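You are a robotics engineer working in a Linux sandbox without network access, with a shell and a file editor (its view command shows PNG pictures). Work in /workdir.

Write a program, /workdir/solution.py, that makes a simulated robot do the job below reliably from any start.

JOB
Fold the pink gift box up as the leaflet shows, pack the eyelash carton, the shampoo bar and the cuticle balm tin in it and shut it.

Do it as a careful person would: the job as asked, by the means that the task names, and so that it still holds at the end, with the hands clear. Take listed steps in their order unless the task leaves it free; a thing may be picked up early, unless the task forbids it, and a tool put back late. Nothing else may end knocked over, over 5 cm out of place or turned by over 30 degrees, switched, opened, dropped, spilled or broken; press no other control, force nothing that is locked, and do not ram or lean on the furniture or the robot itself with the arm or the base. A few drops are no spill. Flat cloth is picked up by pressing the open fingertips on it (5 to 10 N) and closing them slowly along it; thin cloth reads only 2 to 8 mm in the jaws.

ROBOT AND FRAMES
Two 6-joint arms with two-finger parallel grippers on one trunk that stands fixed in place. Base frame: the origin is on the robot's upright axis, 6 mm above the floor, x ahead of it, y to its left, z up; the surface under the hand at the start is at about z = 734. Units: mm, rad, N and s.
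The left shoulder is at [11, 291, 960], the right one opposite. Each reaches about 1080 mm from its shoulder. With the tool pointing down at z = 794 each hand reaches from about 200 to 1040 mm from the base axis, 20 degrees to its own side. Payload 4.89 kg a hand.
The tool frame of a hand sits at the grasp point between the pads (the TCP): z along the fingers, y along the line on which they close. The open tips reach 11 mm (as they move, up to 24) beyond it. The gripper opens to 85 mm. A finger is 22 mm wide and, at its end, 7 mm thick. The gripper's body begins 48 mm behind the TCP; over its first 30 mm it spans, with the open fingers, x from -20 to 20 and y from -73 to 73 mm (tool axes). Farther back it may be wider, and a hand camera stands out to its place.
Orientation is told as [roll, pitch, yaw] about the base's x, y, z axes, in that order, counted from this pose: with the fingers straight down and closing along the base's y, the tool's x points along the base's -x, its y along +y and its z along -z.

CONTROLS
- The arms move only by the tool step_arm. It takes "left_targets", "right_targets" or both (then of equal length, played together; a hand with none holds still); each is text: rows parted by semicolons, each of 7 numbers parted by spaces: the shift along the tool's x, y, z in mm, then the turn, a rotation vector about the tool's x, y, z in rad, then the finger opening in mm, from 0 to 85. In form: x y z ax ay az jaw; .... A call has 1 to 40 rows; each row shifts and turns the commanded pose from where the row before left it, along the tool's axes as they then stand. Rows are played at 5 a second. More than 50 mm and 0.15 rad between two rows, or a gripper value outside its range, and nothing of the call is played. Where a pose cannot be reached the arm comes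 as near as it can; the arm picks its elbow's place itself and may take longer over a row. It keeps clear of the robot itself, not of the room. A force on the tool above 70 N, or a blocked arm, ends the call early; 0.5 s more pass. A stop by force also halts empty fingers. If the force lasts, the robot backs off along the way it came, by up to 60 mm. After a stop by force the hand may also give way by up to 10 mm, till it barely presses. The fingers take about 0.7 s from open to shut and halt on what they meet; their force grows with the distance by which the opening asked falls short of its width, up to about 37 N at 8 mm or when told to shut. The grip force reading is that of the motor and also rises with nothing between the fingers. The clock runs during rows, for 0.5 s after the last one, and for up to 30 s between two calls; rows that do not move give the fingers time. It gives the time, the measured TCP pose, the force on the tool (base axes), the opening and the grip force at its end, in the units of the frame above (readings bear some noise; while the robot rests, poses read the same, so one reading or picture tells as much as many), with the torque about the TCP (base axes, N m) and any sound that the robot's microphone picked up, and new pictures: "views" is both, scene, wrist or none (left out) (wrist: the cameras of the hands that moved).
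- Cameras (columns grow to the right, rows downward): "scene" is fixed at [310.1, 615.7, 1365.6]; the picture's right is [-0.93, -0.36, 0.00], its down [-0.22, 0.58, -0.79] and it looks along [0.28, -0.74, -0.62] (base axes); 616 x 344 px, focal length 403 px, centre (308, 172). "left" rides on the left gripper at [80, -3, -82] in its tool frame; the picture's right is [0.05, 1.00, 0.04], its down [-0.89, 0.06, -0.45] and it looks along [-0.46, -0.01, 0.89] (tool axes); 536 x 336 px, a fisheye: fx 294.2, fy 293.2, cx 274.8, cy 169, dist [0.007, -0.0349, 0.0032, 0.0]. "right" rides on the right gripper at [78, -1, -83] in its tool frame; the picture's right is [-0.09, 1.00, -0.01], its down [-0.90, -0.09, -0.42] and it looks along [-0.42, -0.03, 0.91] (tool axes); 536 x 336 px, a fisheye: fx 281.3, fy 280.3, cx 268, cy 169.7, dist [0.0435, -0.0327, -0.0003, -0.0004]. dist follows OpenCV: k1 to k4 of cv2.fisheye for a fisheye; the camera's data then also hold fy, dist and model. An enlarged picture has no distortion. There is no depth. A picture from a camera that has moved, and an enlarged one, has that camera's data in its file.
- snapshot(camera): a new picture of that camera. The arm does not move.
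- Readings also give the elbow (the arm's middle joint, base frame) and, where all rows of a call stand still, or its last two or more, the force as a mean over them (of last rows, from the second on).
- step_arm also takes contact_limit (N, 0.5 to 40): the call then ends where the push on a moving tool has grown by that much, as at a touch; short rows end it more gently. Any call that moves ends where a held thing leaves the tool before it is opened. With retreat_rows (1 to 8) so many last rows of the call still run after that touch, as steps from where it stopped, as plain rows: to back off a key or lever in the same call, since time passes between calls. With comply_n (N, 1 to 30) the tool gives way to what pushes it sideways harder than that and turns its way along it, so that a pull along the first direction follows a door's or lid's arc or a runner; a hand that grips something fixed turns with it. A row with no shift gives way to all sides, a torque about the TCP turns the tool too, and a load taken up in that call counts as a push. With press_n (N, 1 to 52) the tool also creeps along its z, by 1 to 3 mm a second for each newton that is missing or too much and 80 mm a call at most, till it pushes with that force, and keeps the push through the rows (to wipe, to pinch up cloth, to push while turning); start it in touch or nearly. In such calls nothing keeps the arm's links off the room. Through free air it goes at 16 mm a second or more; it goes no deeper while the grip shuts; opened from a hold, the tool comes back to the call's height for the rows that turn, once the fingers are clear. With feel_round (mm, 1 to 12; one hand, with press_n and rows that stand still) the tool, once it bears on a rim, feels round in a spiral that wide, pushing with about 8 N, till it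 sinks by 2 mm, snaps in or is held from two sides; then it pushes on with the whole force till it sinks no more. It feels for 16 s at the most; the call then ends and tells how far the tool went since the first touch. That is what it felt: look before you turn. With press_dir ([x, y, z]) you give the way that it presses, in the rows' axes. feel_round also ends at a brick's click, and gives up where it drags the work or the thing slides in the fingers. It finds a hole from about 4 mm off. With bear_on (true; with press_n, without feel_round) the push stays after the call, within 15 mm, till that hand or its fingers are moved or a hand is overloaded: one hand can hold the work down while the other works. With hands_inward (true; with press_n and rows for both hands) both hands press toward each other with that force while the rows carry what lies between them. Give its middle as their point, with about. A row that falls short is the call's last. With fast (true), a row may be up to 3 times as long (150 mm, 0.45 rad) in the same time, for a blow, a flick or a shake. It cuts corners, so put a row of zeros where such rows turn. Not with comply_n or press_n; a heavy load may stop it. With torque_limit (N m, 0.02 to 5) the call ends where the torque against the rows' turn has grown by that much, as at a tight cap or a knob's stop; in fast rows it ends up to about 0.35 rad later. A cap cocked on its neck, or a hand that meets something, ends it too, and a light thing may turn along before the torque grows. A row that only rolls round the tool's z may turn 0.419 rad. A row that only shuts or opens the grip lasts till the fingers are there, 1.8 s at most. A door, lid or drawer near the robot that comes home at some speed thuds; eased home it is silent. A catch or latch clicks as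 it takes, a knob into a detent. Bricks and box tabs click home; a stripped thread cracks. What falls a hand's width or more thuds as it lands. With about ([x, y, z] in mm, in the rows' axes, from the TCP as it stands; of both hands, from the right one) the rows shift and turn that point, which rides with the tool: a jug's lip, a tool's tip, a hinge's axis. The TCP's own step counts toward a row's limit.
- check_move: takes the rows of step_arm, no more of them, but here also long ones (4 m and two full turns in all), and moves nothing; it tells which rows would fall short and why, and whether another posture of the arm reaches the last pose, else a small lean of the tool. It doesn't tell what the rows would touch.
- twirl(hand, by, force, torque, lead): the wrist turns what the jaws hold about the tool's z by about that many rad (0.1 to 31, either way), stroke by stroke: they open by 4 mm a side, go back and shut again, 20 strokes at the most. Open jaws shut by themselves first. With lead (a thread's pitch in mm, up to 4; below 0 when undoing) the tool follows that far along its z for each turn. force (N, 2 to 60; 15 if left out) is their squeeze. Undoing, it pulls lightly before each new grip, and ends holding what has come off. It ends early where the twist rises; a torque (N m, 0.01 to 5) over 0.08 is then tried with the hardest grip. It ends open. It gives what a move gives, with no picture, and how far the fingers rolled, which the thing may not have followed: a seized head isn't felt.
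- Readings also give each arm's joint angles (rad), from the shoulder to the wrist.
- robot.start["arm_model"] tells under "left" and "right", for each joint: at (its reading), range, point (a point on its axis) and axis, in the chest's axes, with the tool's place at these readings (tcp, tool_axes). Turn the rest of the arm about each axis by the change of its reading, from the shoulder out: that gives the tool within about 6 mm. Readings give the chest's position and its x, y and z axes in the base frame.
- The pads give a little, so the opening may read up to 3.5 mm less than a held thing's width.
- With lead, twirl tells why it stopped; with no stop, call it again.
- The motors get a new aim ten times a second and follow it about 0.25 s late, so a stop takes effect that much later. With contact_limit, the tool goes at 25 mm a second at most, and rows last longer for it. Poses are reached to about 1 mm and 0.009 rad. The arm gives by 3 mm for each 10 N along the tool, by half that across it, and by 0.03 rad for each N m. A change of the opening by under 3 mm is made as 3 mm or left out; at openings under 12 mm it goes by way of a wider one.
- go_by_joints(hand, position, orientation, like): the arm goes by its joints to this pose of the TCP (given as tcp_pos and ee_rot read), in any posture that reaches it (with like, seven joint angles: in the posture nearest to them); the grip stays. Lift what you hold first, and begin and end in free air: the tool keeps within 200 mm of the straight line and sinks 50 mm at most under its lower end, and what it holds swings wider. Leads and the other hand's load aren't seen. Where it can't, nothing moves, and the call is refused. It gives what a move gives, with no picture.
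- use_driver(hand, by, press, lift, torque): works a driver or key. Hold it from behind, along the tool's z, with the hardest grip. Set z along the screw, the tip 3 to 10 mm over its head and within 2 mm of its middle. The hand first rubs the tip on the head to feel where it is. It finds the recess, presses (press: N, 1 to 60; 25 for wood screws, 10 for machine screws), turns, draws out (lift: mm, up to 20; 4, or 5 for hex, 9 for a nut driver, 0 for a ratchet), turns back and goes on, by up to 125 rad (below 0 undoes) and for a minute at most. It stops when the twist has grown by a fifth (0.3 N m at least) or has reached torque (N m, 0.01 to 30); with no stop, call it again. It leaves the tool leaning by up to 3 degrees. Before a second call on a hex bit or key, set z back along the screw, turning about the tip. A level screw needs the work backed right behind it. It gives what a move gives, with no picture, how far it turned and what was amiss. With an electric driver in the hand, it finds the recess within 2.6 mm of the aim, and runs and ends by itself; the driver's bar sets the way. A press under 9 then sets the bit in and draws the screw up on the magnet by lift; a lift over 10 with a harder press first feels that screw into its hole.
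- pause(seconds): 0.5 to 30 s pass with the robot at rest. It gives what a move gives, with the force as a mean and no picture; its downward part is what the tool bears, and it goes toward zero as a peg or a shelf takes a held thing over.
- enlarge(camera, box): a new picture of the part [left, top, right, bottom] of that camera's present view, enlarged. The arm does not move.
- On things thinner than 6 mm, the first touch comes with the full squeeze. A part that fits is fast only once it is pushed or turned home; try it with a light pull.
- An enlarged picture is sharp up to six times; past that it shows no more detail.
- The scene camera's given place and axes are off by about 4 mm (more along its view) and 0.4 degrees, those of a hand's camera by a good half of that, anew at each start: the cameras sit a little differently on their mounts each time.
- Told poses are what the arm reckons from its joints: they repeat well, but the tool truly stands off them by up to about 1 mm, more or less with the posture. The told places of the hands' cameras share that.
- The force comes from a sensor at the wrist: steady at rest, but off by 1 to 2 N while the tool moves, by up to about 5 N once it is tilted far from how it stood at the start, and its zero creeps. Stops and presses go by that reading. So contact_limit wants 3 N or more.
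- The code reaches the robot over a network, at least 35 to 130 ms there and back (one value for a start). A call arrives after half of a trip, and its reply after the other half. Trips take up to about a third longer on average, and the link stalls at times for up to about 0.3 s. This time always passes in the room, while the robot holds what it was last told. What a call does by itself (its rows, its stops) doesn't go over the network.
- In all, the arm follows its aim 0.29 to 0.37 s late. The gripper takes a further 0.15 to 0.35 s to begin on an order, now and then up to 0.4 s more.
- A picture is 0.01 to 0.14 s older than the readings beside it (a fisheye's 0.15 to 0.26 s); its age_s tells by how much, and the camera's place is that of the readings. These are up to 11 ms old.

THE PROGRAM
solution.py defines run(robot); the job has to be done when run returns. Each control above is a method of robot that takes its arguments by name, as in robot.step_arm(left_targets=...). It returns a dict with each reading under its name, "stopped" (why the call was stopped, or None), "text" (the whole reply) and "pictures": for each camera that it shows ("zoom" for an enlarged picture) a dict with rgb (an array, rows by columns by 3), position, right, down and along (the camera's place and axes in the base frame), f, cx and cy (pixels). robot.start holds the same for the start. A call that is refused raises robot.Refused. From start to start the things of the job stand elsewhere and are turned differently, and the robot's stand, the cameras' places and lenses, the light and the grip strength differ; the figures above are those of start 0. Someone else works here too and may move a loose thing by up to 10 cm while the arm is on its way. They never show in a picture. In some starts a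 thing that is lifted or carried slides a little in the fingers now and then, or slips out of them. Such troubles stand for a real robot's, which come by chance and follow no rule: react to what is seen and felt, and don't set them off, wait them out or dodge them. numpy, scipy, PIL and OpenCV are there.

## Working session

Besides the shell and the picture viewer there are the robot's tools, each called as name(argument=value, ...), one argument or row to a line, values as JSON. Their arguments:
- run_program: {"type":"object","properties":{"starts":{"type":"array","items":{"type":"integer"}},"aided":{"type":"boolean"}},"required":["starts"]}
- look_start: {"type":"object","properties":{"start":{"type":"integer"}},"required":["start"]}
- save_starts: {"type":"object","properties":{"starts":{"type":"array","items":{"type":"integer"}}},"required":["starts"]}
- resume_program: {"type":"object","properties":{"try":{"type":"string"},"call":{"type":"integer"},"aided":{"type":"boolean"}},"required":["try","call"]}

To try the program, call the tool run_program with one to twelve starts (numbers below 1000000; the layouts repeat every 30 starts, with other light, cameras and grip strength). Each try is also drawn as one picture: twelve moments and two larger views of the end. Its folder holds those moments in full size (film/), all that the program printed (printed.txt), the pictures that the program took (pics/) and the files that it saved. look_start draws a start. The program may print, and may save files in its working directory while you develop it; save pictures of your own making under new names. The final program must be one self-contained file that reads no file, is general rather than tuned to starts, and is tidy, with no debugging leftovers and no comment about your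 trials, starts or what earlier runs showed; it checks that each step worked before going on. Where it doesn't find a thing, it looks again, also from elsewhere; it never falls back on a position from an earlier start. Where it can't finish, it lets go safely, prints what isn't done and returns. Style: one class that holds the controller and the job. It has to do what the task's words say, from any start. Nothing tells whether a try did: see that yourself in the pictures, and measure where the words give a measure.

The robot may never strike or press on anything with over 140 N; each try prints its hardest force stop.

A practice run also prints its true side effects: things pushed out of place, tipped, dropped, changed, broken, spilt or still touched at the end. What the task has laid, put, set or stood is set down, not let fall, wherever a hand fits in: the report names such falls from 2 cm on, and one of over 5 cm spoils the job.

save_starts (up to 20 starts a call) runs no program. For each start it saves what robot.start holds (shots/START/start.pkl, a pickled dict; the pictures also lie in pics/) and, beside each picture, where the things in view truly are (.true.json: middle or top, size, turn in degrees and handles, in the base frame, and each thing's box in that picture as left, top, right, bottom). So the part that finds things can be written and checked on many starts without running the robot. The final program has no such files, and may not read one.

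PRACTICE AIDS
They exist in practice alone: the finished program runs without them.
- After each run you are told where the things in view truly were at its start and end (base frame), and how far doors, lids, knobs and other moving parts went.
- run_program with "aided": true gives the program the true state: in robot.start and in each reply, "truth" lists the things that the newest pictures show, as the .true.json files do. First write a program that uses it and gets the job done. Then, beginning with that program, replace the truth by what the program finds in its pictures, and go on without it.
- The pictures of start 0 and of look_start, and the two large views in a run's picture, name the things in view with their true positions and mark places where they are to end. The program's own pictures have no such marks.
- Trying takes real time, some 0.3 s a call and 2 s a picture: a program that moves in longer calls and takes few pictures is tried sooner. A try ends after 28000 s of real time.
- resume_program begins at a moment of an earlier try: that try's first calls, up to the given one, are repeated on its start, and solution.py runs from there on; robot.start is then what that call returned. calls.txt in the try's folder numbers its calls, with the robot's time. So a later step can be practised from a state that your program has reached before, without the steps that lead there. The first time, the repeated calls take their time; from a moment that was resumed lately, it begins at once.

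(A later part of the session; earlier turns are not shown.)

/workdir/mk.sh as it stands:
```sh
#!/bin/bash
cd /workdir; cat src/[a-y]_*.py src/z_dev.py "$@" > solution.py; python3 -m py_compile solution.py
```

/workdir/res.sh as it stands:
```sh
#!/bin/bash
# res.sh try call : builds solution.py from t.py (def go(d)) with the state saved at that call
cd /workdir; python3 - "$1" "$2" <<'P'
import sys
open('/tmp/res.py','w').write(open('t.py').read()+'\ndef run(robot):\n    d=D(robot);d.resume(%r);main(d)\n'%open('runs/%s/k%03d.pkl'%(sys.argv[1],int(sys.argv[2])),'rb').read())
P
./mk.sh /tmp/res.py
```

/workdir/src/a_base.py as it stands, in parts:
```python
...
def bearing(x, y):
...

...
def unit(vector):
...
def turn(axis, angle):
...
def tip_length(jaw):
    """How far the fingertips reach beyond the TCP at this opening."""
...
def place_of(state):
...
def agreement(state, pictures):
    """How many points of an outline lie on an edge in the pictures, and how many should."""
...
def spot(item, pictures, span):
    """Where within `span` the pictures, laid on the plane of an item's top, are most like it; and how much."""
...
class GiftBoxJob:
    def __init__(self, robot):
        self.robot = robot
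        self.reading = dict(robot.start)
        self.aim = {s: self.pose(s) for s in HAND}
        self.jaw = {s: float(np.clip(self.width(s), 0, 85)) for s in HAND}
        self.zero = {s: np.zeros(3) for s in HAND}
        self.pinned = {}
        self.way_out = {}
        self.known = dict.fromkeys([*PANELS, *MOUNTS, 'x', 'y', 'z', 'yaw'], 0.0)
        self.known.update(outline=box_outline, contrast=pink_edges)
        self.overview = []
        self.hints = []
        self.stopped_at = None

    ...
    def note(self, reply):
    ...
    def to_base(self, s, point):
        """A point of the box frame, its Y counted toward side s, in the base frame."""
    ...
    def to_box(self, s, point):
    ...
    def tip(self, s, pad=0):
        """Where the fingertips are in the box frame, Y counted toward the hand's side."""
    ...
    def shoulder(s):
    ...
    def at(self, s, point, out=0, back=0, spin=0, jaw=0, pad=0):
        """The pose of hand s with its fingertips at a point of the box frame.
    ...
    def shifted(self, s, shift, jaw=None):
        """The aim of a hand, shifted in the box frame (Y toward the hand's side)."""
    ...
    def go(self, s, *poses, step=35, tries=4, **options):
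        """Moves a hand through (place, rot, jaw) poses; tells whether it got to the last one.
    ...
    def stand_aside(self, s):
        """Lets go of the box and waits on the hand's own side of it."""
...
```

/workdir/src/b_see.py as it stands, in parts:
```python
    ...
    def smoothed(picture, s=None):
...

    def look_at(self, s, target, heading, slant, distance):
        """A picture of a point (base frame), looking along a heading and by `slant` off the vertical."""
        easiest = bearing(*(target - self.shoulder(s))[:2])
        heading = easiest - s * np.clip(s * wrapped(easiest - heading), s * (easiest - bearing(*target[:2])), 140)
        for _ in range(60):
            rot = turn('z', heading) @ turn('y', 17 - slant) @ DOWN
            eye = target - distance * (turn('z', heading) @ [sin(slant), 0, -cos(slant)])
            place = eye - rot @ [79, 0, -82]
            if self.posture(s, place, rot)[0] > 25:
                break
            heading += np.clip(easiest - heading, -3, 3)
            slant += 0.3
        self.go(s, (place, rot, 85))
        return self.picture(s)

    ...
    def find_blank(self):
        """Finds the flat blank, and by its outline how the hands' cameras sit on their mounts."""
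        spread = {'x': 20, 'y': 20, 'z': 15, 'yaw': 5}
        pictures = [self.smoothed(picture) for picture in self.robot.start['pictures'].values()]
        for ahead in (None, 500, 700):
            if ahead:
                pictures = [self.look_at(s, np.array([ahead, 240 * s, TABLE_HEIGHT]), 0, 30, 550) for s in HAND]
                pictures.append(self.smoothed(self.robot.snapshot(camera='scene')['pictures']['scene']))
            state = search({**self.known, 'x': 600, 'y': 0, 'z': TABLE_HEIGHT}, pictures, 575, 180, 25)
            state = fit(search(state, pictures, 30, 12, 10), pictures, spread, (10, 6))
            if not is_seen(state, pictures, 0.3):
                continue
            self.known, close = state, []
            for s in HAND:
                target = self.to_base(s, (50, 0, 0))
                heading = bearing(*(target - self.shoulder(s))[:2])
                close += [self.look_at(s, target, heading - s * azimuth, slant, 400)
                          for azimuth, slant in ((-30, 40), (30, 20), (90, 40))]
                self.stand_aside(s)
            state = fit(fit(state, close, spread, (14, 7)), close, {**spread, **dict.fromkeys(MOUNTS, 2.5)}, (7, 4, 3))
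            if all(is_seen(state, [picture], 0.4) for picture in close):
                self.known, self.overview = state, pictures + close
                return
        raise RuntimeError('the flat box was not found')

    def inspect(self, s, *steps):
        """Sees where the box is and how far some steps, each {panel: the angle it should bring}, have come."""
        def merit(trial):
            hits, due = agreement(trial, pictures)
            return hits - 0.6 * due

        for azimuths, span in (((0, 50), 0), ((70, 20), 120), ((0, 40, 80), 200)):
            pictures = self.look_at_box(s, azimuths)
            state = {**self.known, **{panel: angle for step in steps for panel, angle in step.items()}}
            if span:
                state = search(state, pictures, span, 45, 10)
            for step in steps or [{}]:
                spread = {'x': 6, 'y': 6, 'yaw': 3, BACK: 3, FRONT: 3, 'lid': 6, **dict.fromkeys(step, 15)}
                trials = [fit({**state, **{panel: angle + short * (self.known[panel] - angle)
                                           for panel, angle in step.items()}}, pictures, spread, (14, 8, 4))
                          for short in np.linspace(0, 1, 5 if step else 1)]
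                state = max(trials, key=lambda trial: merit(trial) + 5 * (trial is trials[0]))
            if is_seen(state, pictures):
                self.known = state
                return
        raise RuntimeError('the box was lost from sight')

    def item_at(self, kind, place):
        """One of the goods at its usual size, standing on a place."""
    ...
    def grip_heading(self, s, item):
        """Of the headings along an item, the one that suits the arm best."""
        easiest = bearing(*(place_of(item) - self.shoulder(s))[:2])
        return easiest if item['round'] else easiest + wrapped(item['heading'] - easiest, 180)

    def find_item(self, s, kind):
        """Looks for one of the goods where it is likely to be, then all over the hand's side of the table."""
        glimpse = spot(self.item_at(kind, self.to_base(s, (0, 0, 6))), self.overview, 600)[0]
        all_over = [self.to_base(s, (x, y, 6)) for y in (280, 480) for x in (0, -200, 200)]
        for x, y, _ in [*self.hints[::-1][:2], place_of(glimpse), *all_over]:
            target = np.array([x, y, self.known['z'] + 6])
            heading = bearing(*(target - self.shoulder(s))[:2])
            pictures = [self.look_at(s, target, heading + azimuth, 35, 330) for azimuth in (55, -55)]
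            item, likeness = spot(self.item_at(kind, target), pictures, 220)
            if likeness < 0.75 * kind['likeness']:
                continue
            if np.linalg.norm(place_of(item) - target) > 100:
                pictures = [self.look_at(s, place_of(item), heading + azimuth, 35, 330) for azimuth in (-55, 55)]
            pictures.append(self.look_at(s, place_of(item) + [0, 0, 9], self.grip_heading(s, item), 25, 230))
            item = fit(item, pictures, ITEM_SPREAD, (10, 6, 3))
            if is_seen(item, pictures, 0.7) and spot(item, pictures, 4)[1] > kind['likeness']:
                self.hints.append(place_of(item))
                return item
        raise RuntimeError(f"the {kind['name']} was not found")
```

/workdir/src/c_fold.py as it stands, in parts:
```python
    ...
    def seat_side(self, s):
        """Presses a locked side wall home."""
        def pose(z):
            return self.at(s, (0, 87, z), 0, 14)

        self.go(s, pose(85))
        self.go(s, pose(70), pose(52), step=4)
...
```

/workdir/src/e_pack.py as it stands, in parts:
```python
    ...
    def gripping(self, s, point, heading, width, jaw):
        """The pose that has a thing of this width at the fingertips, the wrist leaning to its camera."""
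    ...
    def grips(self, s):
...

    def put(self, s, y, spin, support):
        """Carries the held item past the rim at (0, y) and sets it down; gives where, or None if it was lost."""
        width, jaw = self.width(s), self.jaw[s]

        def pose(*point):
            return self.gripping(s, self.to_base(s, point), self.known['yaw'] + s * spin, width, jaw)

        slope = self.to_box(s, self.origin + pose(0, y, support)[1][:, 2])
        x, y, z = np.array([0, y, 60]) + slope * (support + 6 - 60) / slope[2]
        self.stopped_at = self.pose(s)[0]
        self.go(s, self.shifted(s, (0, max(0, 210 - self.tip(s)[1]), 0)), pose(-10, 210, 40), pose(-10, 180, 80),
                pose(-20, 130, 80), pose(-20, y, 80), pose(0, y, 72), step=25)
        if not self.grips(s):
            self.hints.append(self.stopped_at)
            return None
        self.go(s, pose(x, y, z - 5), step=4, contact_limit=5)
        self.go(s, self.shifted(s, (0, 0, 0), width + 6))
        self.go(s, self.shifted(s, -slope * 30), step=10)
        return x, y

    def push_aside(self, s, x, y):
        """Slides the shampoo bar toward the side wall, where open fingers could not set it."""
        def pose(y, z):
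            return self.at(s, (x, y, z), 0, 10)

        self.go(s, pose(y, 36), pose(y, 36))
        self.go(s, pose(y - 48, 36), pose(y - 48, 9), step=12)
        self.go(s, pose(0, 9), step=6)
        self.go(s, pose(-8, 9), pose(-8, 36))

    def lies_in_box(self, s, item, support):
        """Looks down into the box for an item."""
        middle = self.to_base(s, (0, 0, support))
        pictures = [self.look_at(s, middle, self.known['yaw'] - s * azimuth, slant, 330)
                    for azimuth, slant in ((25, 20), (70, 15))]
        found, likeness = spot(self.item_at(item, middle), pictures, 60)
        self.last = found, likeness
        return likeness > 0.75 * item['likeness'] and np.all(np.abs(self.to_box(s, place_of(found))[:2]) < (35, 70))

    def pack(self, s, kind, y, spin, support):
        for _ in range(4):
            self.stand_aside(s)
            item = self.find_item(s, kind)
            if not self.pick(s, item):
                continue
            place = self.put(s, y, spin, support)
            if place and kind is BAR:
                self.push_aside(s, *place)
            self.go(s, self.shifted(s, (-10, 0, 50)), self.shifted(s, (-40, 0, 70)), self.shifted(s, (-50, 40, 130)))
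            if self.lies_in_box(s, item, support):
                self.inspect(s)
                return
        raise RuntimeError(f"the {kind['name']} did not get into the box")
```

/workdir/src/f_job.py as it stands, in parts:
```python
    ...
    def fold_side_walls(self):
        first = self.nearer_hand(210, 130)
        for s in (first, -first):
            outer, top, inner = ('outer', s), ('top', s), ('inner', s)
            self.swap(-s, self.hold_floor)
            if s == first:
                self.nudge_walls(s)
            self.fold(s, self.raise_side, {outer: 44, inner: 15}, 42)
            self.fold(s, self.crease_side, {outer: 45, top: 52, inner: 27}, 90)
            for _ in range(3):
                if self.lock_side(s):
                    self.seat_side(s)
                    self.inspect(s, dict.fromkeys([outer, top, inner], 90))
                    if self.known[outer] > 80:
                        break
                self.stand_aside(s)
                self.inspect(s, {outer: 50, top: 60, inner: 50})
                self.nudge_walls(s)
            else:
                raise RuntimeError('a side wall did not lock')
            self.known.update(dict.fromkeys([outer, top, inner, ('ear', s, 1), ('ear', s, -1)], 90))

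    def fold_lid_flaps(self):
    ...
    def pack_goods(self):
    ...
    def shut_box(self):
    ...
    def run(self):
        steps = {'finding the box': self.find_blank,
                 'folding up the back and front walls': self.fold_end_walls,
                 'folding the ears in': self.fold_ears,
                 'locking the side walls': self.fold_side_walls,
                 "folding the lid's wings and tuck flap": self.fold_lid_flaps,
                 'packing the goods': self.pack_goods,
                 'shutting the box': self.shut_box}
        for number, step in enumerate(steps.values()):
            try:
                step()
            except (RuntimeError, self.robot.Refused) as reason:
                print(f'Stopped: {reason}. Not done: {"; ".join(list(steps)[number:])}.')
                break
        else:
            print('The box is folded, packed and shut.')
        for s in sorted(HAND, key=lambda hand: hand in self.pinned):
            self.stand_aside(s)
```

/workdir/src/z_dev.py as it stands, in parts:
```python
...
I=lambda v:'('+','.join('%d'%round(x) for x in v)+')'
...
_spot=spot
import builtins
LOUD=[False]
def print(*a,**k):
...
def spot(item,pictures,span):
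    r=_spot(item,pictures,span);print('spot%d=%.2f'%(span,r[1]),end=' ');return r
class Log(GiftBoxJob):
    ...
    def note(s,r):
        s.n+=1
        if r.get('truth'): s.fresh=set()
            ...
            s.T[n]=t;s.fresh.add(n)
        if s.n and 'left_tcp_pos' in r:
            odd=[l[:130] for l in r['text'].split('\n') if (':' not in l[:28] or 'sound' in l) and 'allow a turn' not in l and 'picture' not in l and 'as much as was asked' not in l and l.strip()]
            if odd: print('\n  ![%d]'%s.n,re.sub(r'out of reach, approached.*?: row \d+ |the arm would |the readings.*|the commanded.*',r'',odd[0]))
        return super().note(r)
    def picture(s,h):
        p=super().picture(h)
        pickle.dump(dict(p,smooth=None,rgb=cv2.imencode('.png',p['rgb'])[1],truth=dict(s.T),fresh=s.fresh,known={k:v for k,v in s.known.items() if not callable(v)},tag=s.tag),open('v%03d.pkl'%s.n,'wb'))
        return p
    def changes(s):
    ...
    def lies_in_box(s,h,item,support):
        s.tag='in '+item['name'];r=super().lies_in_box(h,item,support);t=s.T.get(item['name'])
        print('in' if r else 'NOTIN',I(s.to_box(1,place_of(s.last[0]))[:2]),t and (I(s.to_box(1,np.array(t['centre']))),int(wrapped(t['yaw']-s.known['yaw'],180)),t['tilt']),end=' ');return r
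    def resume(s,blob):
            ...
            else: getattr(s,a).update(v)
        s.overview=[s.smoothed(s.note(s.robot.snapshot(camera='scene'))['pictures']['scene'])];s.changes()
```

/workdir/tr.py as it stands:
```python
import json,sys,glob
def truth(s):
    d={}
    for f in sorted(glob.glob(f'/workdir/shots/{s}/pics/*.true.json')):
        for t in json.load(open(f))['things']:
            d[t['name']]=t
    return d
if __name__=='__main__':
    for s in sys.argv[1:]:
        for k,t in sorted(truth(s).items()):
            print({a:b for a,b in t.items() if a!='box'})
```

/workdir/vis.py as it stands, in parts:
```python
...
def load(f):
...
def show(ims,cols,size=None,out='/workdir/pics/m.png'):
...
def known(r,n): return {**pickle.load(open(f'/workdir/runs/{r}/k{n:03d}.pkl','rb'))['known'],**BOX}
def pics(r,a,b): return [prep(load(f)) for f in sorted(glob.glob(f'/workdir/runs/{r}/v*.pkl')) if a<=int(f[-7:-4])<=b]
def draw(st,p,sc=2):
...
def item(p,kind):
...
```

View /workdir/runs/051_start1000/film.png

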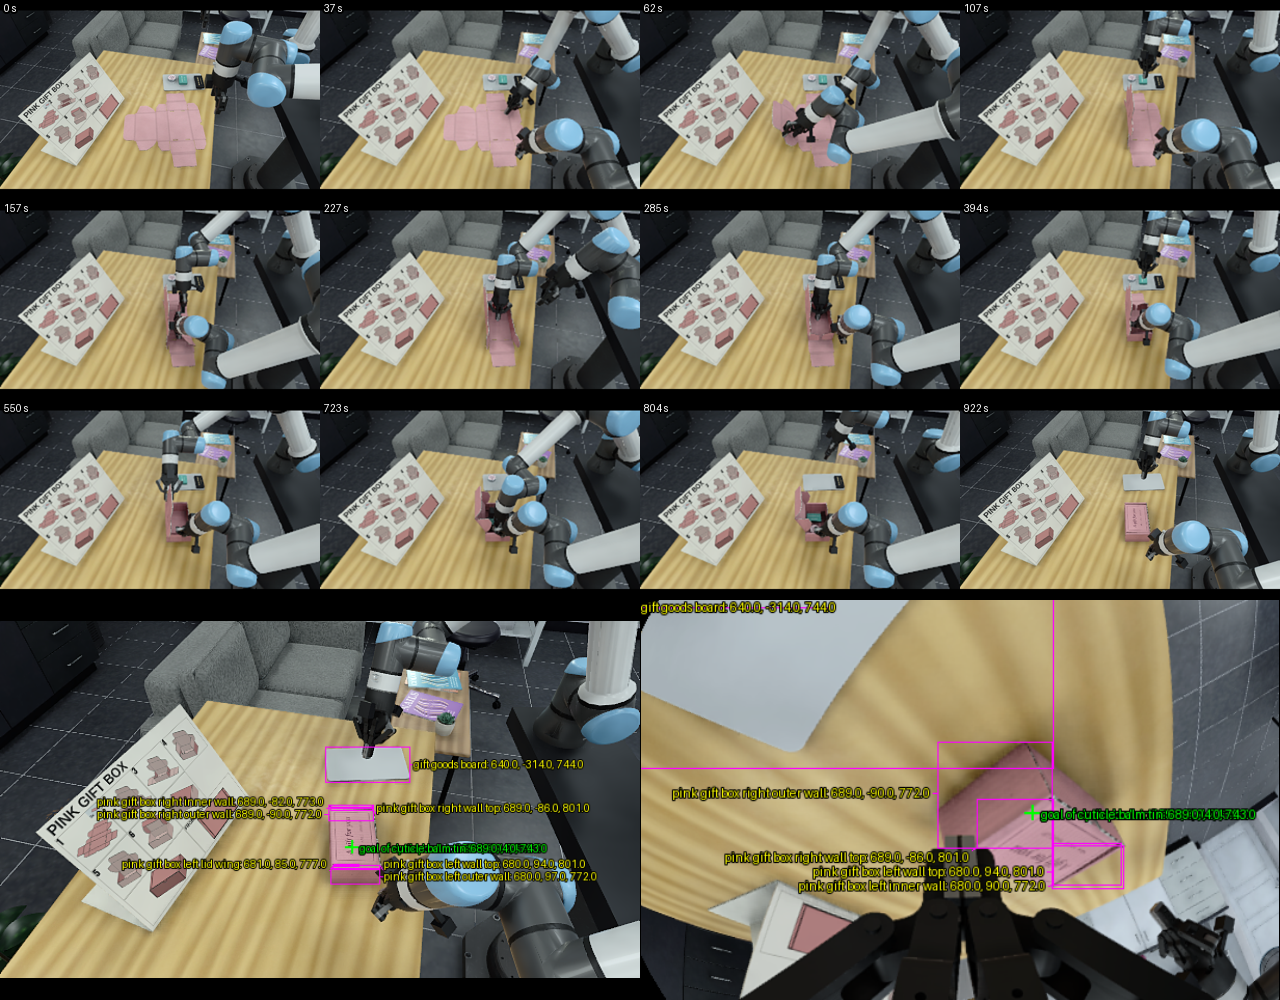

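```bash
cd /workdir && cat > pr.sh <<'E'
#!/bin/bash
# pr.sh run [regex] : only the odd parts of the logs
R='!\[[0-9]+\].{0,75}|NOLOCK|RELOOK|NOTIN|pick FAILED.{0,12}|Stopped.{0,60}'
for d in /workdir/runs/${1}_*; do echo -n "$(basename $d): "; grep -oE "${2:-$R}" $d/log.txt | sed 's/ hand): the held thing left the tool;/ lt/; s/stopped in //; s/(left/L/; s/(right/R/' | uniq | tr '\n' ' ' | cut -c1-${3:-900} | tr -d '\n'; echo; done
E
./pr.sh 051; ./pr.sh 050;  ./pr.sh 051 '[lr]wt(=[0-9]+)?/[0-9]+|[lr]lw=[0-9/]+|tf=[0-9/]+|\] (sham|cuti|eyel)'; ./pr.sh 051 'spot(220|4|60)=[0-9.]+|f[0-9]+\.[0-9]' | sed 's/spot//g'
```

```text
051_start1: ![177] row 11 L lt  ![242] row 11 R lt  ![486] row 5 L lt  
051_start1000: ![165] row 11 L lt  ![228] row 11 R lt  ![469] row 4 L lt  
051_start107: ![225] row 11 R lt  
051_start16: ![235] row 11 R lt  ![477] row 5 L lt  
051_start2012: 
051_start228: ![239] row 11 R lt  pick FAILED w6.8 f0.1  ![499] row 6 L lt  
051_start3005: ![166] row 9 R lt  ![229] row 11 L lt  pick FAILED w36.8 f0.0  ![499] row 5 L lt  
051_start4002: ![239] row 1 L lt  ![299] row 13 R lt  ![449] row 5 R lt  
051_start5024: ![179] row 9 L lt  ![181] row 2 L lt  ![244] row 11 R lt  ![348] right hand (row 2: joint 3 at its end (1 is at the shoulder); short by 12. ![349] right hand (row 1: joint 3 at its end (1 is at the shoulder); short by 21. ![350] right hand (row 1: joint 3 at its end (1 is at the shoulder); short by 19. ![351] right hand (row 1: joint 3 at its end (1 is at the shoulder); short by 19. ![497] row 4 L lt  
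050_start1: Stopped: the box could not be held down. Not done: folding up the b 
050_start11: ![176] row 11 L lt  ![238] row 11 R lt  ![475] row 6 L lt  
050_start16: ![198] row 11 L lt  ![232] row 11 L lt  ![266] row 11 L lt  ![271] row 1 L lt  Stopped: a side wall did not lock. Not done: locking the side walls 
050_start19: ![179] row 11 L lt  ![241] row 11 R lt  pick FAILED w7.3 f0.1  ![504] row 5 L lt  
050_start3: ![175] row 11 R lt  ![238] row 11 L lt  ![490] row 6 L lt  
050_start4: ![176] row 11 L lt  ![236] row 11 R lt  ![345] right hand (row 1: joint 3 at its end (1 is at the shoulder); short by 8.0 ![346] right hand (row 1: joint 3 at its end (1 is at the shoulder); short by 22. ![347] right hand (row 1: joint 3 at its end (1 is at the shoulder); short by 21. ![348] right hand (row 1: joint 3 at its end (1 is at the shoulder); short by 21. 
050_start6: ![236] row 10 L lt  pick FAILED w36.5 f0.0  ![493] row 7 L lt  
050_start9: ![164] row 9 L lt  
051_start1: lwt=53/56 lwt=91/94 rwt=54/56 rwt=91/94 rlw=90/91 llw=92/93 tf=57/56 tf=90/88 
051_start1000: lwt=52/53 lwt=91/91 rwt=41/53 rwt=91/80 rlw=92/93 rwt/84 llw=91/92 tf=58/55 tf=90/88 
051_start107: lwt=52/54 lwt=91/93 rwt=44/53 rwt=91/94 rlw=92/93 llw=92/92 tf=57/55 tf=90/88 
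051_start16: lwt=53/54 lwt=91/93 rwt=53/55 rwt=91/93 rlw=92/93 llw=93/93 tf=58/57 tf=90/88 
051_start2012: rwt=55/54 rwt=90/93 lwt=53/53 lwt=91/92 llw=92/92 rlw=97/91 tf=58/57 tf=90/88 
051_start228: lwt=53/55 lwt=91/95 rwt=54/55 rwt=90/87 rlw=92/91 llw=92/93 tf=57/56 tf=90/88 
051_start3005: rwt=55/53 rwt=90/93 lwt=54/55 lwt=90/95 llw=93/93 rlw=95/94 tf=56/55 tf=90/88 
051_start4002: rwt=54/55 rwt=90/95 lwt=53/55 lwt=90/88 llw=92/93 rlw=89/87 tf=54/55 tf=88/88 
051_start5024: lwt=51/52 lwt=91/91 rwt=53/53 rwt=91/86 rlw=90/90 llw=91/92 tf=59/56 tf=90/88 
051_start1: 220=1.30 4=1.31 f24.7 60=1.82 220=0.61 4=0.58 f22.4 60=0.68 220=0.87 4=1.57 f6.7 60=1.29 
051_start1000: 220=0.48 220=1.32 4=1.38 f28.9 60=1.88 220=0.56 4=0.61 f18.4 60=0.75 220=1.06 4=1.46 f12.2 60=1.17 
051_start107: 220=1.29 4=1.29 f22.6 60=1.87 220=0.55 4=0.57 f17.2 60=0.76 220=1.26 4=1.40 f7.6 60=1.09 
051_start16: 220=1.31 4=1.32 f33.1 60=1.77 220=0.55 4=0.55 f29.7 60=0.65 220=0.62 220=1.30 4=1.36 f9.6 60=1.34 
051_start2012: 220=1.22 4=1.29 f28.6 60=1.81 220=0.58 4=0.55 f26.6 60=0.69 220=0.82 4=1.46 f10.3 60=0.93 
051_start228: 220=1.22 4=1.28 f0.1 220=1.33 4=1.34 f22.7 60=1.78 220=0.58 4=0.56 f22.7 60=0.71 220=0.92 4=1.68 f9.8 60=1.43 
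051_start3005: 220=1.14 4=1.24 f20.7 60=1.79 220=0.60 4=0.54 f0.0 220=0.57 4=0.53 f20.9 60=0.64 220=1.41 4=1.53 f5.4 60=1.12 
051_start4002: 220=1.30 4=1.30 f42.9 60=1.99 220=0.62 4=0.57 f37.8 60=0.67 220=1.26 4=1.45 f12.4 60=0.86 
051_start5024: 220=0.77 220=0.93 4=1.30 f29.5 60=1.87 220=0.56 4=0.58 f28.0 60=0.72 220=1.01 4=1.62 f10.5 60=1.10 
```

```bash
cd /workdir && for r in 051_start228 050_start19 051_start3005 050_start6; do grep -h FAILED runs/$r/log.txt; done; grep -A5 "^shampoo" runs/051_start5024/log.txt | cut -c1-200; python3 - <<'E'
from tr import truth
import numpy as np,solution as S
for i in range(20):
    t=truth(i);b=t['pink gift box'];R=S.turn('z',b['yaw']+90)
    f=lambda n:S.I((R.T@(np.array(t[n]['centre'])-b['centre']))[:2]) if n in t else '-'
    print(i,*[f(n) for n in('eyelash carton','shampoo bar','cuticle balm tin')],[(n[:9],f(n)) for n in t if 'pink gift box' not in n and n not in('eyelash carton','shampoo bar','cuticle balm tin','gift goods board')])
E
```

```text
shampoo spot600=0.55 spot220=1.22 spot4=1.28 [347] err [-0.3 -0.5  0.2 -2.7] pick FAILED w6.8 f0.1 
shampoo spot600=0.54 spot220=1.32 spot4=1.33 [351] err [-0.8  0.8 -0.6  0.7] pick FAILED w7.3 f0.1 
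cuticle spot600=0.17 spot220=0.60 spot4=0.54 [398] err [-0.8  0.3  0.  -4. ] pick FAILED w36.8 f0.0 
shampoo spot600=0.39 spot220=1.32 spot4=1.41 [352] err [ 0.   0.3 -0.2  0.8] pick FAILED w36.5 f0.0 
shampoo spot600=0.49 spot220=0.77 
  ![348] right hand (row 2: joint 3 at its end (1 is at the shoulder); short by 12.0 

  ![349] right hand (row 1: joint 3 at its end (1 is at the shoulder); short by 21.0 

  ![350] right hand (row 1: joint 3 at its end (1 is at the shoulder); short by 19.0 
0 (-232,-350) (-225,-277) (-178,-219) []
1 (-72,-272) (-105,-348) (-113,-454) []
2 (183,-223) (276,-195) (344,-118) []
3 (280,-341) (277,-268) (244,-161) []
4 (-52,-385) (-112,-431) (-155,-493) []
5 (234,-323) (299,-381) (362,-463) []
6 (191,-308) (105,-341) (9,-302) []
7 (-147,-241) (-201,-308) (-258,-360) []
8 (132,-253) (110,-316) (88,-383) []
9 (-166,-231) (-117,-288) (-62,-360) []
10 (-153,-294) (-59,-315) (5,-330) []
11 (170,-502) (104,-488) (61,-425) []
12 (149,-271) (231,-211) (299,-224) []
13 (424,-389) (380,-323) (348,-228) []
14 (-137,-410) (-167,-351) (-193,-258) []
15 (-204,-327) (-196,-228) (-187,-158) []
16 (116,-269) (121,-339) (150,-429) []
17 (-254,-247) (-162,-281) (-81,-298) []
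18 (163,-457) (67,-440) (-44,-448) []
19 (30,-367) (113,-384) (191,-364) []
```

```bash
cd /workdir && python3 - <<'E'
from vis import *
ims=[]
for r,a,b in(('051_start5024',340,362),('050_start4',338,356)):
    P=pics(r,a,b)
    for p in P[:6]:
        print(r,p['file'][-7:-4],p['tag'] if isinstance(p['tag'],str) else '',S.I(p['position']),np.round(p['along'],2));ims.append(p['rgb'])
    while len(ims)%6: ims.append(ims[0]*0)
show(ims,6,210)
E
```

```text
051_start5024 340  (713,96,1064) [-0.2  0.8 -0.6]
051_start5024 344 shampoo bar (829,-13,993) [ 0.7  0.3 -0.7]
051_start5024 347 shampoo bar (829,-13,993) [ 0.7  0.3 -0.7]
051_start5024 353 shampoo bar (865,2,945) [ 0.7  0.3 -0.7]
051_start5024 356 shampoo bar (772,-65,1011) [ 0.   0.7 -0.8]
051_start5024 359 shampoo bar (578,89,1011) [ 0.7  0.  -0.8]
050_start4 338 shampoo bar (826,-42,995) [ 0.7  0.3 -0.7]
050_start4 341 shampoo bar (889,-86,950) [ 0.8  0.3 -0.5]
050_start4 344 shampoo bar (889,-86,950) [ 0.8  0.3 -0.5]
050_start4 350 shampoo bar (911,-77,937) [ 0.8  0.3 -0.5]
050_start4 353 shampoo bar (795,-198,1005) [ 0.1  0.7 -0.7]
050_start4 356 shampoo bar (626,-6,1004) [ 0.7 -0.  -0.7]
```

View /workdir/pics/m.png

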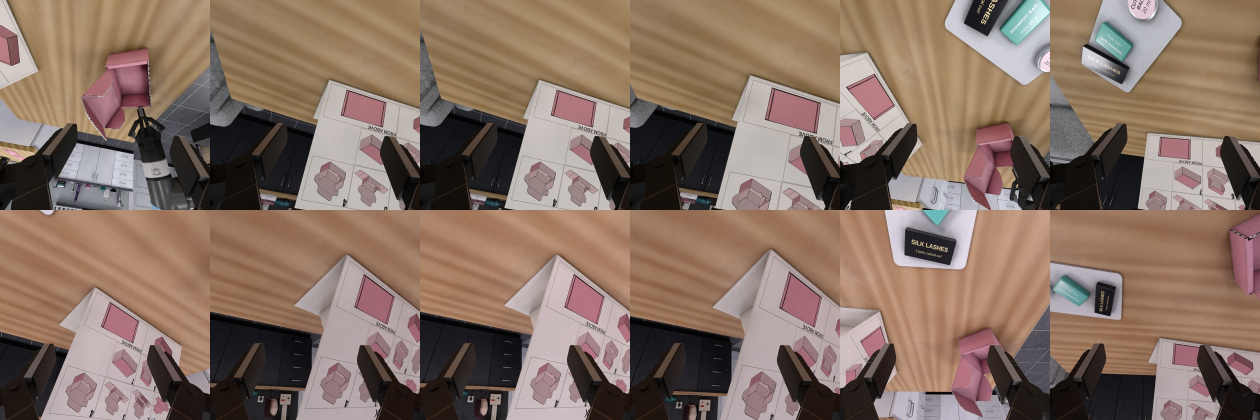

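```bash
cd /workdir && python3 - <<'E'
from vis import *
import glob,os
for d in sorted(glob.glob('runs/047*')+glob.glob('runs/05*')):
    last={};out=[]
    for f in sorted(glob.glob(d+'/v*.pkl')):
        T=pickle.load(open(f,'rb'))['truth'];b=T.get('pink gift box')
        for n in('eyelash carton','shampoo bar','cuticle balm tin'):
            if n in T:
                c=np.array(T[n]['centre'])
                if n in last and np.linalg.norm(c-last[n])>2.5 and np.linalg.norm(c-b['centre'])>90: out.append('%s %s %s'%(f[-7:-4],n[:4],S.I(c-last[n])))
                last[n]=c
    if out: print(d,*out)
from tr import truth
A=np.array([[*(np.array(t[n]['centre'])-t['pink gift box']['centre'])[:2],*t[n]['centre'][:2]] for t in map(truth,list(range(20))+list(range(30,50))) for n in('eyelash carton','shampoo bar','cuticle balm tin') if n in t])
print(A.min(0),A.max(0))
ims=[]
for r,a,kind in(('050_start6',353,S.BAR),('051_start3005',399,S.TIN),('051_start228',348,S.BAR),('050_start19',352,S.BAR)):
    p=pics(r,a,a+4)[0];it=item(p,kind);ims.append(draw(it,p,1));print(r,S.agreement(it,[p]),p['truth'][kind['name']]['size'])
show(ims,4,320)
E
```

```text
runs/047_start38 352 eyel (8,7,0)
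runs/047_start7 380 sham (17,-26,0)
runs/050_start19 368 eyel (-6,8,0)
runs/050_start6 355 sham (1,30,0)
runs/051_start228 364 sham (-30,1,0)
runs/051_start3005 373 eyel (0,3,0) 401 cuti (18,72,0)
[-166. -580.  436. -589.] [ 257. -234.  903.  106.]
050_start6 [32 40] [70.0, 48.0, 20.0]
051_start3005 [36 40] [52.0, 52.0, 17.0]
051_start228 [30 40] [74.0, 51.0, 18.0]
050_start19 [21 40] [67.0, 46.0, 20.0]
```

View /workdir/pics/m.png

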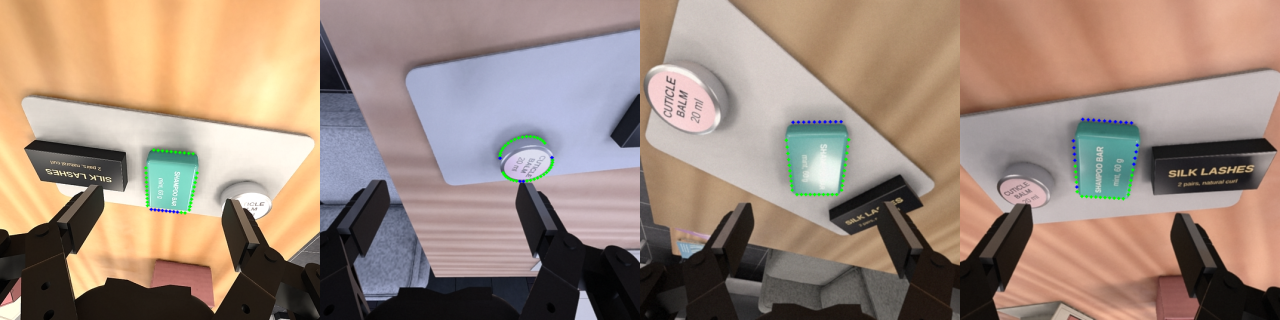

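```bash
cd /workdir && python3 - <<'E'
p='src/b_see.py';t=open(p).read()
a=t.index('    def find_item(')
b=t.index("            target = np.array([x, y, self.known['z'] + 6])")
t=t[:a]+'''    def likely_places(self, s, kind):
        """Where an item may lie: where goods were last seen or lost, then where it seems to show from high above."""
        yield from self.hints[::-1][:2]
        for aside in (400, 200, 600):
            glimpses = []
            for ahead in (540, 780):
                target = np.array([ahead, self.known['y'] + s * aside, self.known['z'] + 6])
                picture = self.look_at(s, target, self.easiest_heading(s, target), 25, 540)
                glimpses.append(spot(self.item_at(kind, target), [picture], 280))
            for item, likeness in sorted(glimpses, key=lambda glimpse: -glimpse[1]):
                if likeness > 0.75 * kind['likeness'] and self.within_reach(s, item):
                    yield place_of(item)

    def within_reach(self, s, item):
        return 250 < np.linalg.norm((place_of(item) - self.shoulder(s))[:2]) < 1030

    def find_item(self, s, kind):
        """Finds one of the goods, and measures it in pictures from three sides."""
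        for x, y, _ in self.likely_places(s, kind):
'''+t[b:]
t=t.replace("""            heading = bearing(*(target - self.shoulder(s))[:2])
            pictures = [self.look_at(s, target, heading + azimuth""","""            heading = self.easiest_heading(s, target)
            pictures = [self.look_at(s, target, heading + azimuth""")
t=t.replace("""                heading = bearing(*(target - self.shoulder(s))[:2])
                close += [self.look_at(s, target, heading - s * azimuth""","""                close += [self.look_at(s, target, self.easiest_heading(s, target) - s * azimuth""")
t=t.replace("easiest = bearing(*(target - self.shoulder(s))[:2])","easiest = self.easiest_heading(s, target)")
t=t.replace("easiest = bearing(*(place_of(item) - self.shoulder(s))[:2])","easiest = self.easiest_heading(s, place_of(item))")
t=t.replace("            if likeness < 0.75 * kind['likeness']:\n","            if likeness < 0.75 * kind['likeness'] or not self.within_reach(s, item):\n")
t=t.replace("                self.known, self.overview = state, pictures + close\n","                self.known = state\n")
t=t.replace('''    def look_at(self, s,''','''    def easiest_heading(self, s, target):
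        return bearing(*(target - self.shoulder(s))[:2])

    def look_at(self, s,''')
open(p,'w').write(t)

p='src/a_base.py';t=open(p).read()
t=t.replace("        self.overview = []\n","")
open(p,'w').write(t)

p='src/e_pack.py';t=open(p).read()
a=t.index('    def put(');b=t.index('    def push_aside')
t=t[:a]+'''    def overhang(self, s, item):
        """How far the held item's middle is seen to lie beyond the fingertips, along its length."""
        place, rot = self.pose(s)
        foot = place + rot[:, 2] * tip_length(self.width(s)) - [0, 0, 6]
        found, likeness = spot(self.item_at(item, foot), [self.picture(s)], 36)
        return (place_of(found) - foot) @ unit(rot[:, 0] * [-1, -1, 0])

    def let_go(self, s):
        slope = self.to_box(s, self.origin + self.aim[s][1][:, 2])
        self.go(s, self.shifted(s, (0, 0, 0), min(self.width(s) + 6, 85)))
        self.go(s, self.shifted(s, -slope * 30), step=10)

    def set_down(self, s):
        """Lowers what the hand holds onto whatever is under it."""
        if self.grips(s):
            self.go(s, self.shifted(s, (0, 0, -self.tip(s)[2])), step=4, contact_limit=5)
            self.let_go(s)

    def put(self, s, item, y, spin, support):
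        """Carries the held item past the rim at (0, y) and sets it down; gives where, or None if that failed."""
        width, jaw, heading = self.width(s), self.jaw[s], self.known['yaw'] + s * spin

        def pose(*point, overhang=0):
            return self.gripping(s, self.to_base(s, point) - turn('z', heading) @ [overhang, 0, 0], heading, width, jaw)

        self.stopped_at = self.pose(s)[0]
        low = [self.shifted(s, (0, 0, 0)), self.shifted(s, (0, max(0, 210 - self.tip(s)[1]), 0)), pose(-10, 210, 40)]
        self.go(s, *low[1:], step=25)
        overhang = np.clip(self.overhang(s, item), -28, 28) if self.grips(s) else 0
        high = [pose(-10, 180, 80), pose(-20, 130, 80), pose(-20, y, 80), pose(0, y, 72, overhang=overhang)]
        self.go(s, *high, step=25)
        if not self.grips(s):
            self.hints.append(self.stopped_at)
            return None
        slope = self.to_box(s, self.origin + self.aim[s][1][:, 2])
        x, y, z = np.array([0, y, 60]) + slope * (support + 6 - 60) / slope[2]
        self.go(s, pose(x, y, z - 5, overhang=overhang), step=4, contact_limit=5)
        if self.tip(s)[2] < 55:
            self.let_go(s)
            return x, y
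        self.go(s, *(low + high)[::-1], step=25)
        self.set_down(s)
        return None

'''+t[b:]
t=t.replace("self.put(s, y, spin, support)","self.put(s, item, y, spin, support)")
t=t.replace("        self.last = found, likeness\n","")
open(p,'w').write(t)

p='src/f_job.py';t=open(p).read()
t=t.replace("""                raise RuntimeError('a side wall did not lock')
""","""                raise RuntimeError('a side wall did not lock')
            self.seat_side(s)
""")
t=t.replace("""hand in self.pinned):
            self.stand_aside(s)""","""hand in self.pinned):
            self.set_down(s)
            self.stand_aside(s)""")
open(p,'w').write(t)

p='src/c_fold.py';t=open(p).read()
t=t.replace("""            return self.at(s, (0, 87, z), 0, 14)

        self.go(s, pose(85))""","""            return self.at(s, (0, 86, z), 0, 14)

        self.go(s, pose(85))""")
open(p,'w').write(t)

p='src/z_dev.py';t=open(p).read()
t=t.replace("    r=_spot(item,pictures,span);","    r=LAST[0]=_spot(item,pictures,span);").replace("LOUD=[False]","LOUD=[False];LAST=[0];HEADS=set()").replace("s.last[0]","LAST[0][0]")
t=t.replace("        s.overview=[s.smoothed(s.note(s.robot.snapshot(camera='scene'))['pictures']['scene'])];s.changes()","        s.note(s.robot.snapshot(camera='scene'));s.changes()")
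t=t.replace("    def lies_in_box(","""    def overhang(s,h,item):
        s.tag='held '+item['name'];o=super().overhang(h,item);t=s.T.get(item['name']);p,R=s.pose(h);tip=p+R[:,2]*tip_length(s.width(h))
        pickle.dump((p,R,s.width(h),{k:v for k,v in item.items() if not callable(v)}),open('h%03d.pkl'%s.n,'wb'))
        print('over%.0f'%o,t and '/%.0f,z%.0f'%((t['centre']-tip)@unit(R[:,0]*[-1,-1,0]),t['foot_top_z'][0]-tip[2]),end=' ');return o
    def put(s,*a):
        r=super().put(*a);print('' if r else 'PUTFAILED ',end='');return r
    def lies_in_box(""")
t=t.replace("            if odd: print(","""            for l in r['text'].split('\\n'):
                hd=re.sub(r'[-\\d.]+','',l)[:16]
                if hd not in HEADS: HEADS.add(hd);open('heads.txt','a').write('%d %s\\n'%(s.n,l[:200]))
            if odd: print(""")
open(p,'w').write(t)
E
sed -i 's/NOTIN|/NOTIN|PUTFAILED|/' pr.sh
ls runs/051_start228/k3*; cat > t.py <<'E'
class D(Log):
    offs=[22,-8,25,0,0]
    def pick(s,h,item):
        o=s.offs.pop(0);d=turn('z',s.grip_heading(h,item))[:,0]*o;g=s.gripping
        s.gripping=lambda h,p,*a:g(h,p+d,*a)
        r=super().pick(h,item);del s.gripping;return r
def main(self):
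    self.pack_goods()
E
cat runs/051_start228/log.txt | grep -B2 "^shampoo" | head -3
```

```text
runs/051_start228/k314.pkl
runs/051_start228/k326.pkl
runs/051_start228/k337.pkl
[326] l=-27/-26 tf=57/56
[337]  
shampoo spot600=0.55 spot220=1.22 spot4=1.28 [347] err [-0.3 -0.5  0.2 -2.7] pick FAILED w6.8 f0.1 
```

```bash
cd /workdir && ./res.sh 051_start228 337 && echo ok
```

```text
ok
```

resume_program(
  try="051_start228",
  call=337,
  aided=true,
)

```text
start 228: the program ran to its end; ended at 957 s after 180 calls; force stops 0; side effects: gift box left side is still touched; gift box left roll is still touched; picture: runs/052_start228/film.png
truly, at the start (base frame, mm): pink gift box middle [744.0, 232.0, 740.0], turned -106.0 degrees; eyelash carton middle [775.0, -252.0, 753.0], turned 62.0 degrees; pink gift box inside top [748.0, 231.0, 742.0], turned -106.0 degrees; shampoo bar middle [687.0, -209.0, 754.0], turned -69.0 degrees; cuticle balm tin middle [578.0, -186.0, 754.0], turned 79.0 degrees; gift goods board middle [679.0, -226.0, 742.0], turned -109.0 degrees; pink gift box left front ear middle [697.0, 364.0, 740.0], turned to -0.0 degrees (shut 90.0, open 0.0); pink gift box left outer wall middle [778.0, 350.0, 740.0], turned to -0.0 degrees (shut 90.0, open 0.0); pink gift box left wall top middle [787.0, 382.0, 740.0], turned to 0.0 degrees (shut 90.0, open 0.0); pink gift box left inner wall middle [796.0, 413.0, 740.0], turned to 0.0 degrees (shut 90.0, open 0.0); pink gift box front wall middle [664.0, 255.0, 740.0], turned to 0.0 degrees (shut 90.0, open 0.0); pink gift box left back ear middle [855.0, 319.0, 740.0], turned to 0.0 degrees (shut 90.0, open 0.0); pink gift box back wall middle [825.0, 209.0, 740.0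], turned to -0.0 degrees (shut 90.0, open 0.0); pink gift box right front ear middle [634.0, 145.0, 740.0], turned to -0.0 degrees (shut 90.0, open 0.0); pink gift box left lid wing middle [932.0, 286.0, 740.0], turned to 0.0 degrees (shut 90.0, open 0.0); pink gift box right outer wall middle [711.0, 113.0, 740.0], turned to -0.0 degrees (shut 90.0, open 0.0)
truly, at the end (base frame, mm): pink gift box middle [758.0, 229.0, 740.0], turned -110.0 degrees; eyelash carton middle [759.0, 235.0, 768.0], turned 70.0 degrees; pink gift box inside top [762.0, 228.0, 742.0], turned -110.0 degrees; shampoo bar middle [759.0, 189.0, 751.0], turned -19.0 degrees; cuticle balm tin middle [775.0, 256.0, 751.0], turned 75.0 degrees; pink gift box left wall top middle [789.0, 314.0, 799.0], turned to 93.7 degrees (shut 90.0, open 0.0); pink gift box left front ear middle [760.0, 325.0, 769.0], turned to 89.5 degrees (shut 90.0, open 0.0); pink gift box left outer wall middle [790.0, 317.0, 770.0], turned to 89.7 degrees (shut 90.0, open 0.0); pink gift box left inner wall middle [787.0, 310.0, 770.0], turned to 85.6 degrees (shut 90.0, open 0.0); pink gift box left back ear middle [817.0, 304.0, 769.0], turned to 89.5 degrees (shut 90.0, open 0.0); pink gift box left lid wing middle [841.0, 285.0, 856.0], turned to 92.6 degrees (shut 90.0, open 0.0); pink gift box front wall middle [707.0, 248.0, 770.0], turned to 89.6 degrees (shut 90.0, open 0.0); pink gift box back wall middle [809.0, 211.0, 770.0], turned to 89.5 degrees (shut 90.0, open 0.0); pink gift box lid middle [831.0, 203.0, 846.0], turned to -26.3 degrees (shut 90.0, open 0.0); pink gift box tuck flap middle [841.0, 199.0, 916.0], turned to 56.0 degrees (shut 90.0, open 0.0); pink gift box right lid wing middle [785.0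, 132.0, 856.0], turned to 90.6 degrees (shut 90.0, open 0.0)
truly, parts that move: pink gift box left front ear turns from 90 (shut) to 0 (open) degrees: -0 at the start, -36.5 to 151 on the way, 89.5 at the end; pink gift box left outer wall turns from 90 (shut) to 0 (open) degrees: -0 at the start, -0 to 90.4 on the way, 89.7 at the end; pink gift box left wall top turns from 90 (shut) to 0 (open) degrees: 0 at the start, -0.3 to 97.6 on the way, 93.7 at the end; pink gift box left inner wall turns from 90 (shut) to 0 (open) degrees: 0 at the start, 0 to 110.2 on the way, 85.6 at the end; pink gift box front wall turns from 90 (shut) to 0 (open) degrees: 0 at the start, 0 to 149 on the way, 89.6 at the end; pink gift box left back ear turns from 90 (shut) to 0 (open) degrees: 0 at the start, -27.9 to 148.7 on the way, 89.5 at the end; pink gift box back wall turns from 90 (shut) to 0 (open) degrees: -0 at the start, -0 to 146.8 on the way, 89.5 at the end; pink gift box right front ear turns from 90 (shut) to 0 (open) degrees: -0 at the start, -36.5 to 150.1 on the way, 89.5 at the end

shampoo spot280=1.18 spot280=1.47 spot220=1.24 spot4=1.28 [17] err [-0.8 -0.8  0.1 -2.8] pick FAILED w6.9 f0.1 
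shampoo spot220=1.34 spot4=1.35 [40] err [-0.5 -0.5 -0.2 -2.2] pick True w1.5 f22.6 spot36=1.18 over6 /8,z-7 spot60=1.75 in (14,-40) ('(16,-39,12)', 0, 0) [74] rbe/90 rfe/90 riw/92 rlw/90 row/90 
cuticle spot220=0.57 spot4=0.55 [84] err [ 0.4  0.2 -0.  -2.7] pick FAILED w-11.0 f0.1 
cuticle spot220=0.61 spot4=0.59 [104] err [-0.2 -0.1 -0.  -2.6] pick True w1.4 f26.8 spot36=0.47 over4 /0,z-7 spot60=0.71 in (6,30) ('(7,31,12)', -84, 0) [134]  
eyelash spot220=0.90 spot4=1.67 [150] err [-0.3 -0.4  0.3 -0.8] pick True w-0.1 f11.4 spot36=0.66 over2 /1,z-7 spot60=1.51 in (-1,4) ('(-1,6,29)', -89, 0) [180]
```

```bash
cd /workdir && python3 - <<'E'
p='src/e_pack.py';t=open(p).read()
t=t.replace("""- [0, 0, 6]
        found, likeness = spot(self.item_at(item, foot), [self.picture(s)], 36)
        return (place_of(found) - foot) @ unit(rot[:, 0] * [-1, -1, 0])""","""- [0, 0, 7]
        found, likeness = spot(self.item_at(item, foot), [self.picture(s)], 36)
        return (place_of(found) - foot) @ unit(rot[:, 0] * [-1, -1, 0]) if likeness > 0.6 * item['likeness'] else 0""")
open(p,'w').write(t)
E
cat > t.py <<'E'
class D(Log):
    offs=[25,-24,-7,24,0,0];blind=[1,0,0,0,0,0]
    def pick(s,h,item):
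        o=s.offs.pop(0);d=turn('z',s.grip_heading(h,item))[:,0]*o;g=s.gripping
        s.gripping=lambda h,p,*a:g(h,p+d,*a)
        r=super().pick(h,item);del s.gripping;return r
    def overhang(s,*a): return super().overhang(*a)*(1-s.blind.pop(0))
def main(self):
    self.pack_goods();self.shut_box()
E
grep -B1 "^shampoo" runs/051_start107/log.txt | head -1; grep -B1 "^shampoo" runs/051_start5024/log.txt | head -1;  n=$(grep -B1 "^shampoo" runs/051_start5024/log.txt | head -1 | grep -oE '[0-9]+' | head -1); ./res.sh 051_start5024 $n
```

```text
[322]  
[340]  
```

resume_program(
  try="051_start5024",
  call=340,
  aided=true,
)

```text
start 5024: the program ran to its end; ended at 960 s after 187 calls; force stops 0; side effects: none; picture: runs/053_start5024/film.png
truly, at the start (base frame, mm): pink gift box middle [594.0, 345.0, 738.0], turned -51.0 degrees; eyelash carton middle [746.0, -60.0, 751.0], turned 71.0 degrees; pink gift box inside top [597.0, 347.0, 740.0], turned -51.0 degrees; shampoo bar middle [685.0, -33.0, 752.0], turned -120.0 degrees; cuticle balm tin middle [606.0, 23.0, 752.0], turned 156.0 degrees; pink gift box left front ear middle [458.0, 382.0, 738.0], turned to -0.0 degrees (shut 90.0, open 0.0); pink gift box left outer wall middle [516.0, 440.0, 738.0], turned to -0.0 degrees (shut 90.0, open 0.0); pink gift box left wall top middle [496.0, 466.0, 738.0], turned to 0.0 degrees (shut 90.0, open 0.0); pink gift box front wall middle [529.0, 292.0, 738.0], turned to 0.0 degrees (shut 90.0, open 0.0); pink gift box left inner wall middle [476.0, 491.0, 738.0], turned to 0.0 degrees (shut 90.0, open 0.0); pink gift box left back ear middle [586.0, 485.0, 738.0], turned to 0.0 degrees (shut 90.0, open 0.0); pink gift box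 back wall middle [659.0, 397.0, 738.0], turned to -0.0 degrees (shut 90.0, open 0.0); pink gift box right front ear middle [601.0, 205.0, 738.0], turned to -0.0 degrees (shut 90.0, open 0.0); pink gift box right outer wall middle [671.0, 249.0, 738.0], turned to -0.0 degrees (shut 90.0, open 0.0); pink gift box left lid wing middle [658.0, 529.0, 738.0], turned to 0.0 degrees (shut 90.0, open 0.0); gift goods board middle [693.0, -14.0, 740.0], turned -118.0 degrees
truly, at the end (base frame, mm): pink gift box middle [605.0, 353.0, 738.0], turned -56.0 degrees; eyelash carton middle [610.0, 352.0, 763.0], turned 123.0 degrees; pink gift box inside top [608.0, 355.0, 740.0], turned -56.0 degrees; shampoo bar middle [684.0, -33.0, 752.0], turned -119.0 degrees; cuticle balm tin middle [595.0, 384.0, 749.0], turned -173.0 degrees; pink gift box right wall top middle [656.0, 278.0, 797.0], turned to 86.6 degrees (shut 90.0, open 0.0); pink gift box right front ear middle [630.0, 261.0, 767.0], turned to 89.5 degrees (shut 90.0, open 0.0); pink gift box right outer wall middle [658.0, 276.0, 768.0], turned to 89.5 degrees (shut 90.0, open 0.0); pink gift box right inner wall middle [654.0, 282.0, 769.0], turned to 92.7 degrees (shut 90.0, open 0.0); pink gift box right lid wing middle [652.0, 286.0, 773.0], turned to 90.4 degrees (shut 90.0, open 0.0); pink gift box right back ear middle [680.0, 295.0, 766.0], turned to 89.5 degrees (shut 90.0, open 0.0); gift goods board middle [693.0, -14.0, 740.0], turned -118.0 degrees; pink gift box lid middle [606.0, 353.0, 795.0], turned to 91.3 degrees (shut 90.0, open 0.0); pink gift box left wall top middle [555.0, 428.0, 797.0], turned to 90.7 degrees (shut 90.0, open 0.0); pink gift box front wall middle [560.0, 323.0, 767.0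], turned to 89.3 degrees (shut 90.0, open 0.0); pink gift box tuck flap middle [563.0, 324.0, 767.0], turned to 88.2 degrees (shut 90.0, open 0.0)
truly, parts that move: pink gift box left front ear turns from 90 (shut) to 0 (open) degrees: -0 at the start, -37.2 to 153.9 on the way, 89.5 at the end; pink gift box left outer wall turns from 90 (shut) to 0 (open) degrees: -0 at the start, -0 to 90.7 on the way, 89.5 at the end; pink gift box left wall top turns from 90 (shut) to 0 (open) degrees: 0 at the start, -0.2 to 93.4 on the way, 90.7 at the end; pink gift box front wall turns from 90 (shut) to 0 (open) degrees: 0 at the start, 0 to 149.1 on the way, 89.3 at the end; pink gift box left inner wall turns from 90 (shut) to 0 (open) degrees: 0 at the start, 0 to 108 on the way, 88.6 at the end; pink gift box left back ear turns from 90 (shut) to 0 (open) degrees: 0 at the start, -27.9 to 149.4 on the way, 89.5 at the end; pink gift box back wall turns from 90 (shut) to 0 (open) degrees: -0 at the start, -0 to 146.6 on the way, 91.1 at the end; pink gift box right front ear turns from 90 (shut) to 0 (open) degrees: -0 at the start, -37.2 to 151.7 on the way, 89.5 at the end

shampoo spot280=1.43 spot280=1.46 spot220=1.26 spot4=1.31 [17] err [-0.4 -1.4 -0.3  0.1] pick True w0.0 f29.4 spot36=0.94 over-24 /-23,z-7 PUTFAILED spot60=0.67 in (4,-58) ('(-148,-364,15)', 24, 0) [50] rfe/90 riw/93 rlw/90 row/90 
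cuticle spot220=0.54 spot4=0.56 [60] err [ 0.1 -0.4  0.  -3.2] pick FAILED w-10.7 f0.1 
cuticle spot220=0.55 spot4=0.56 [80] err [ 0.2 -0.6  0.  -3.2] pick True w2.6 f28.5 spot36=0.55 over9 /8,z-7 spot60=0.69 in (9,30) ('(9,31,12)', -27, 0) [110]  
eyelash spot220=0.92 spot4=1.47 [126] err [-0.5 -1.  -0.2 -0.8] pick True w0.0 f8.7 spot36=0.64 over-17 /-24,z-7 spot60=1.26 in (-2,-3) ('(4,-1,26)', -89, 18) [156]  [168] rbe/90 
  ![174] stopped in row 5 (left hand): the held thing left the tool; 
[186] ERR(2,-1,0) l=90/91 tf=90/88
```

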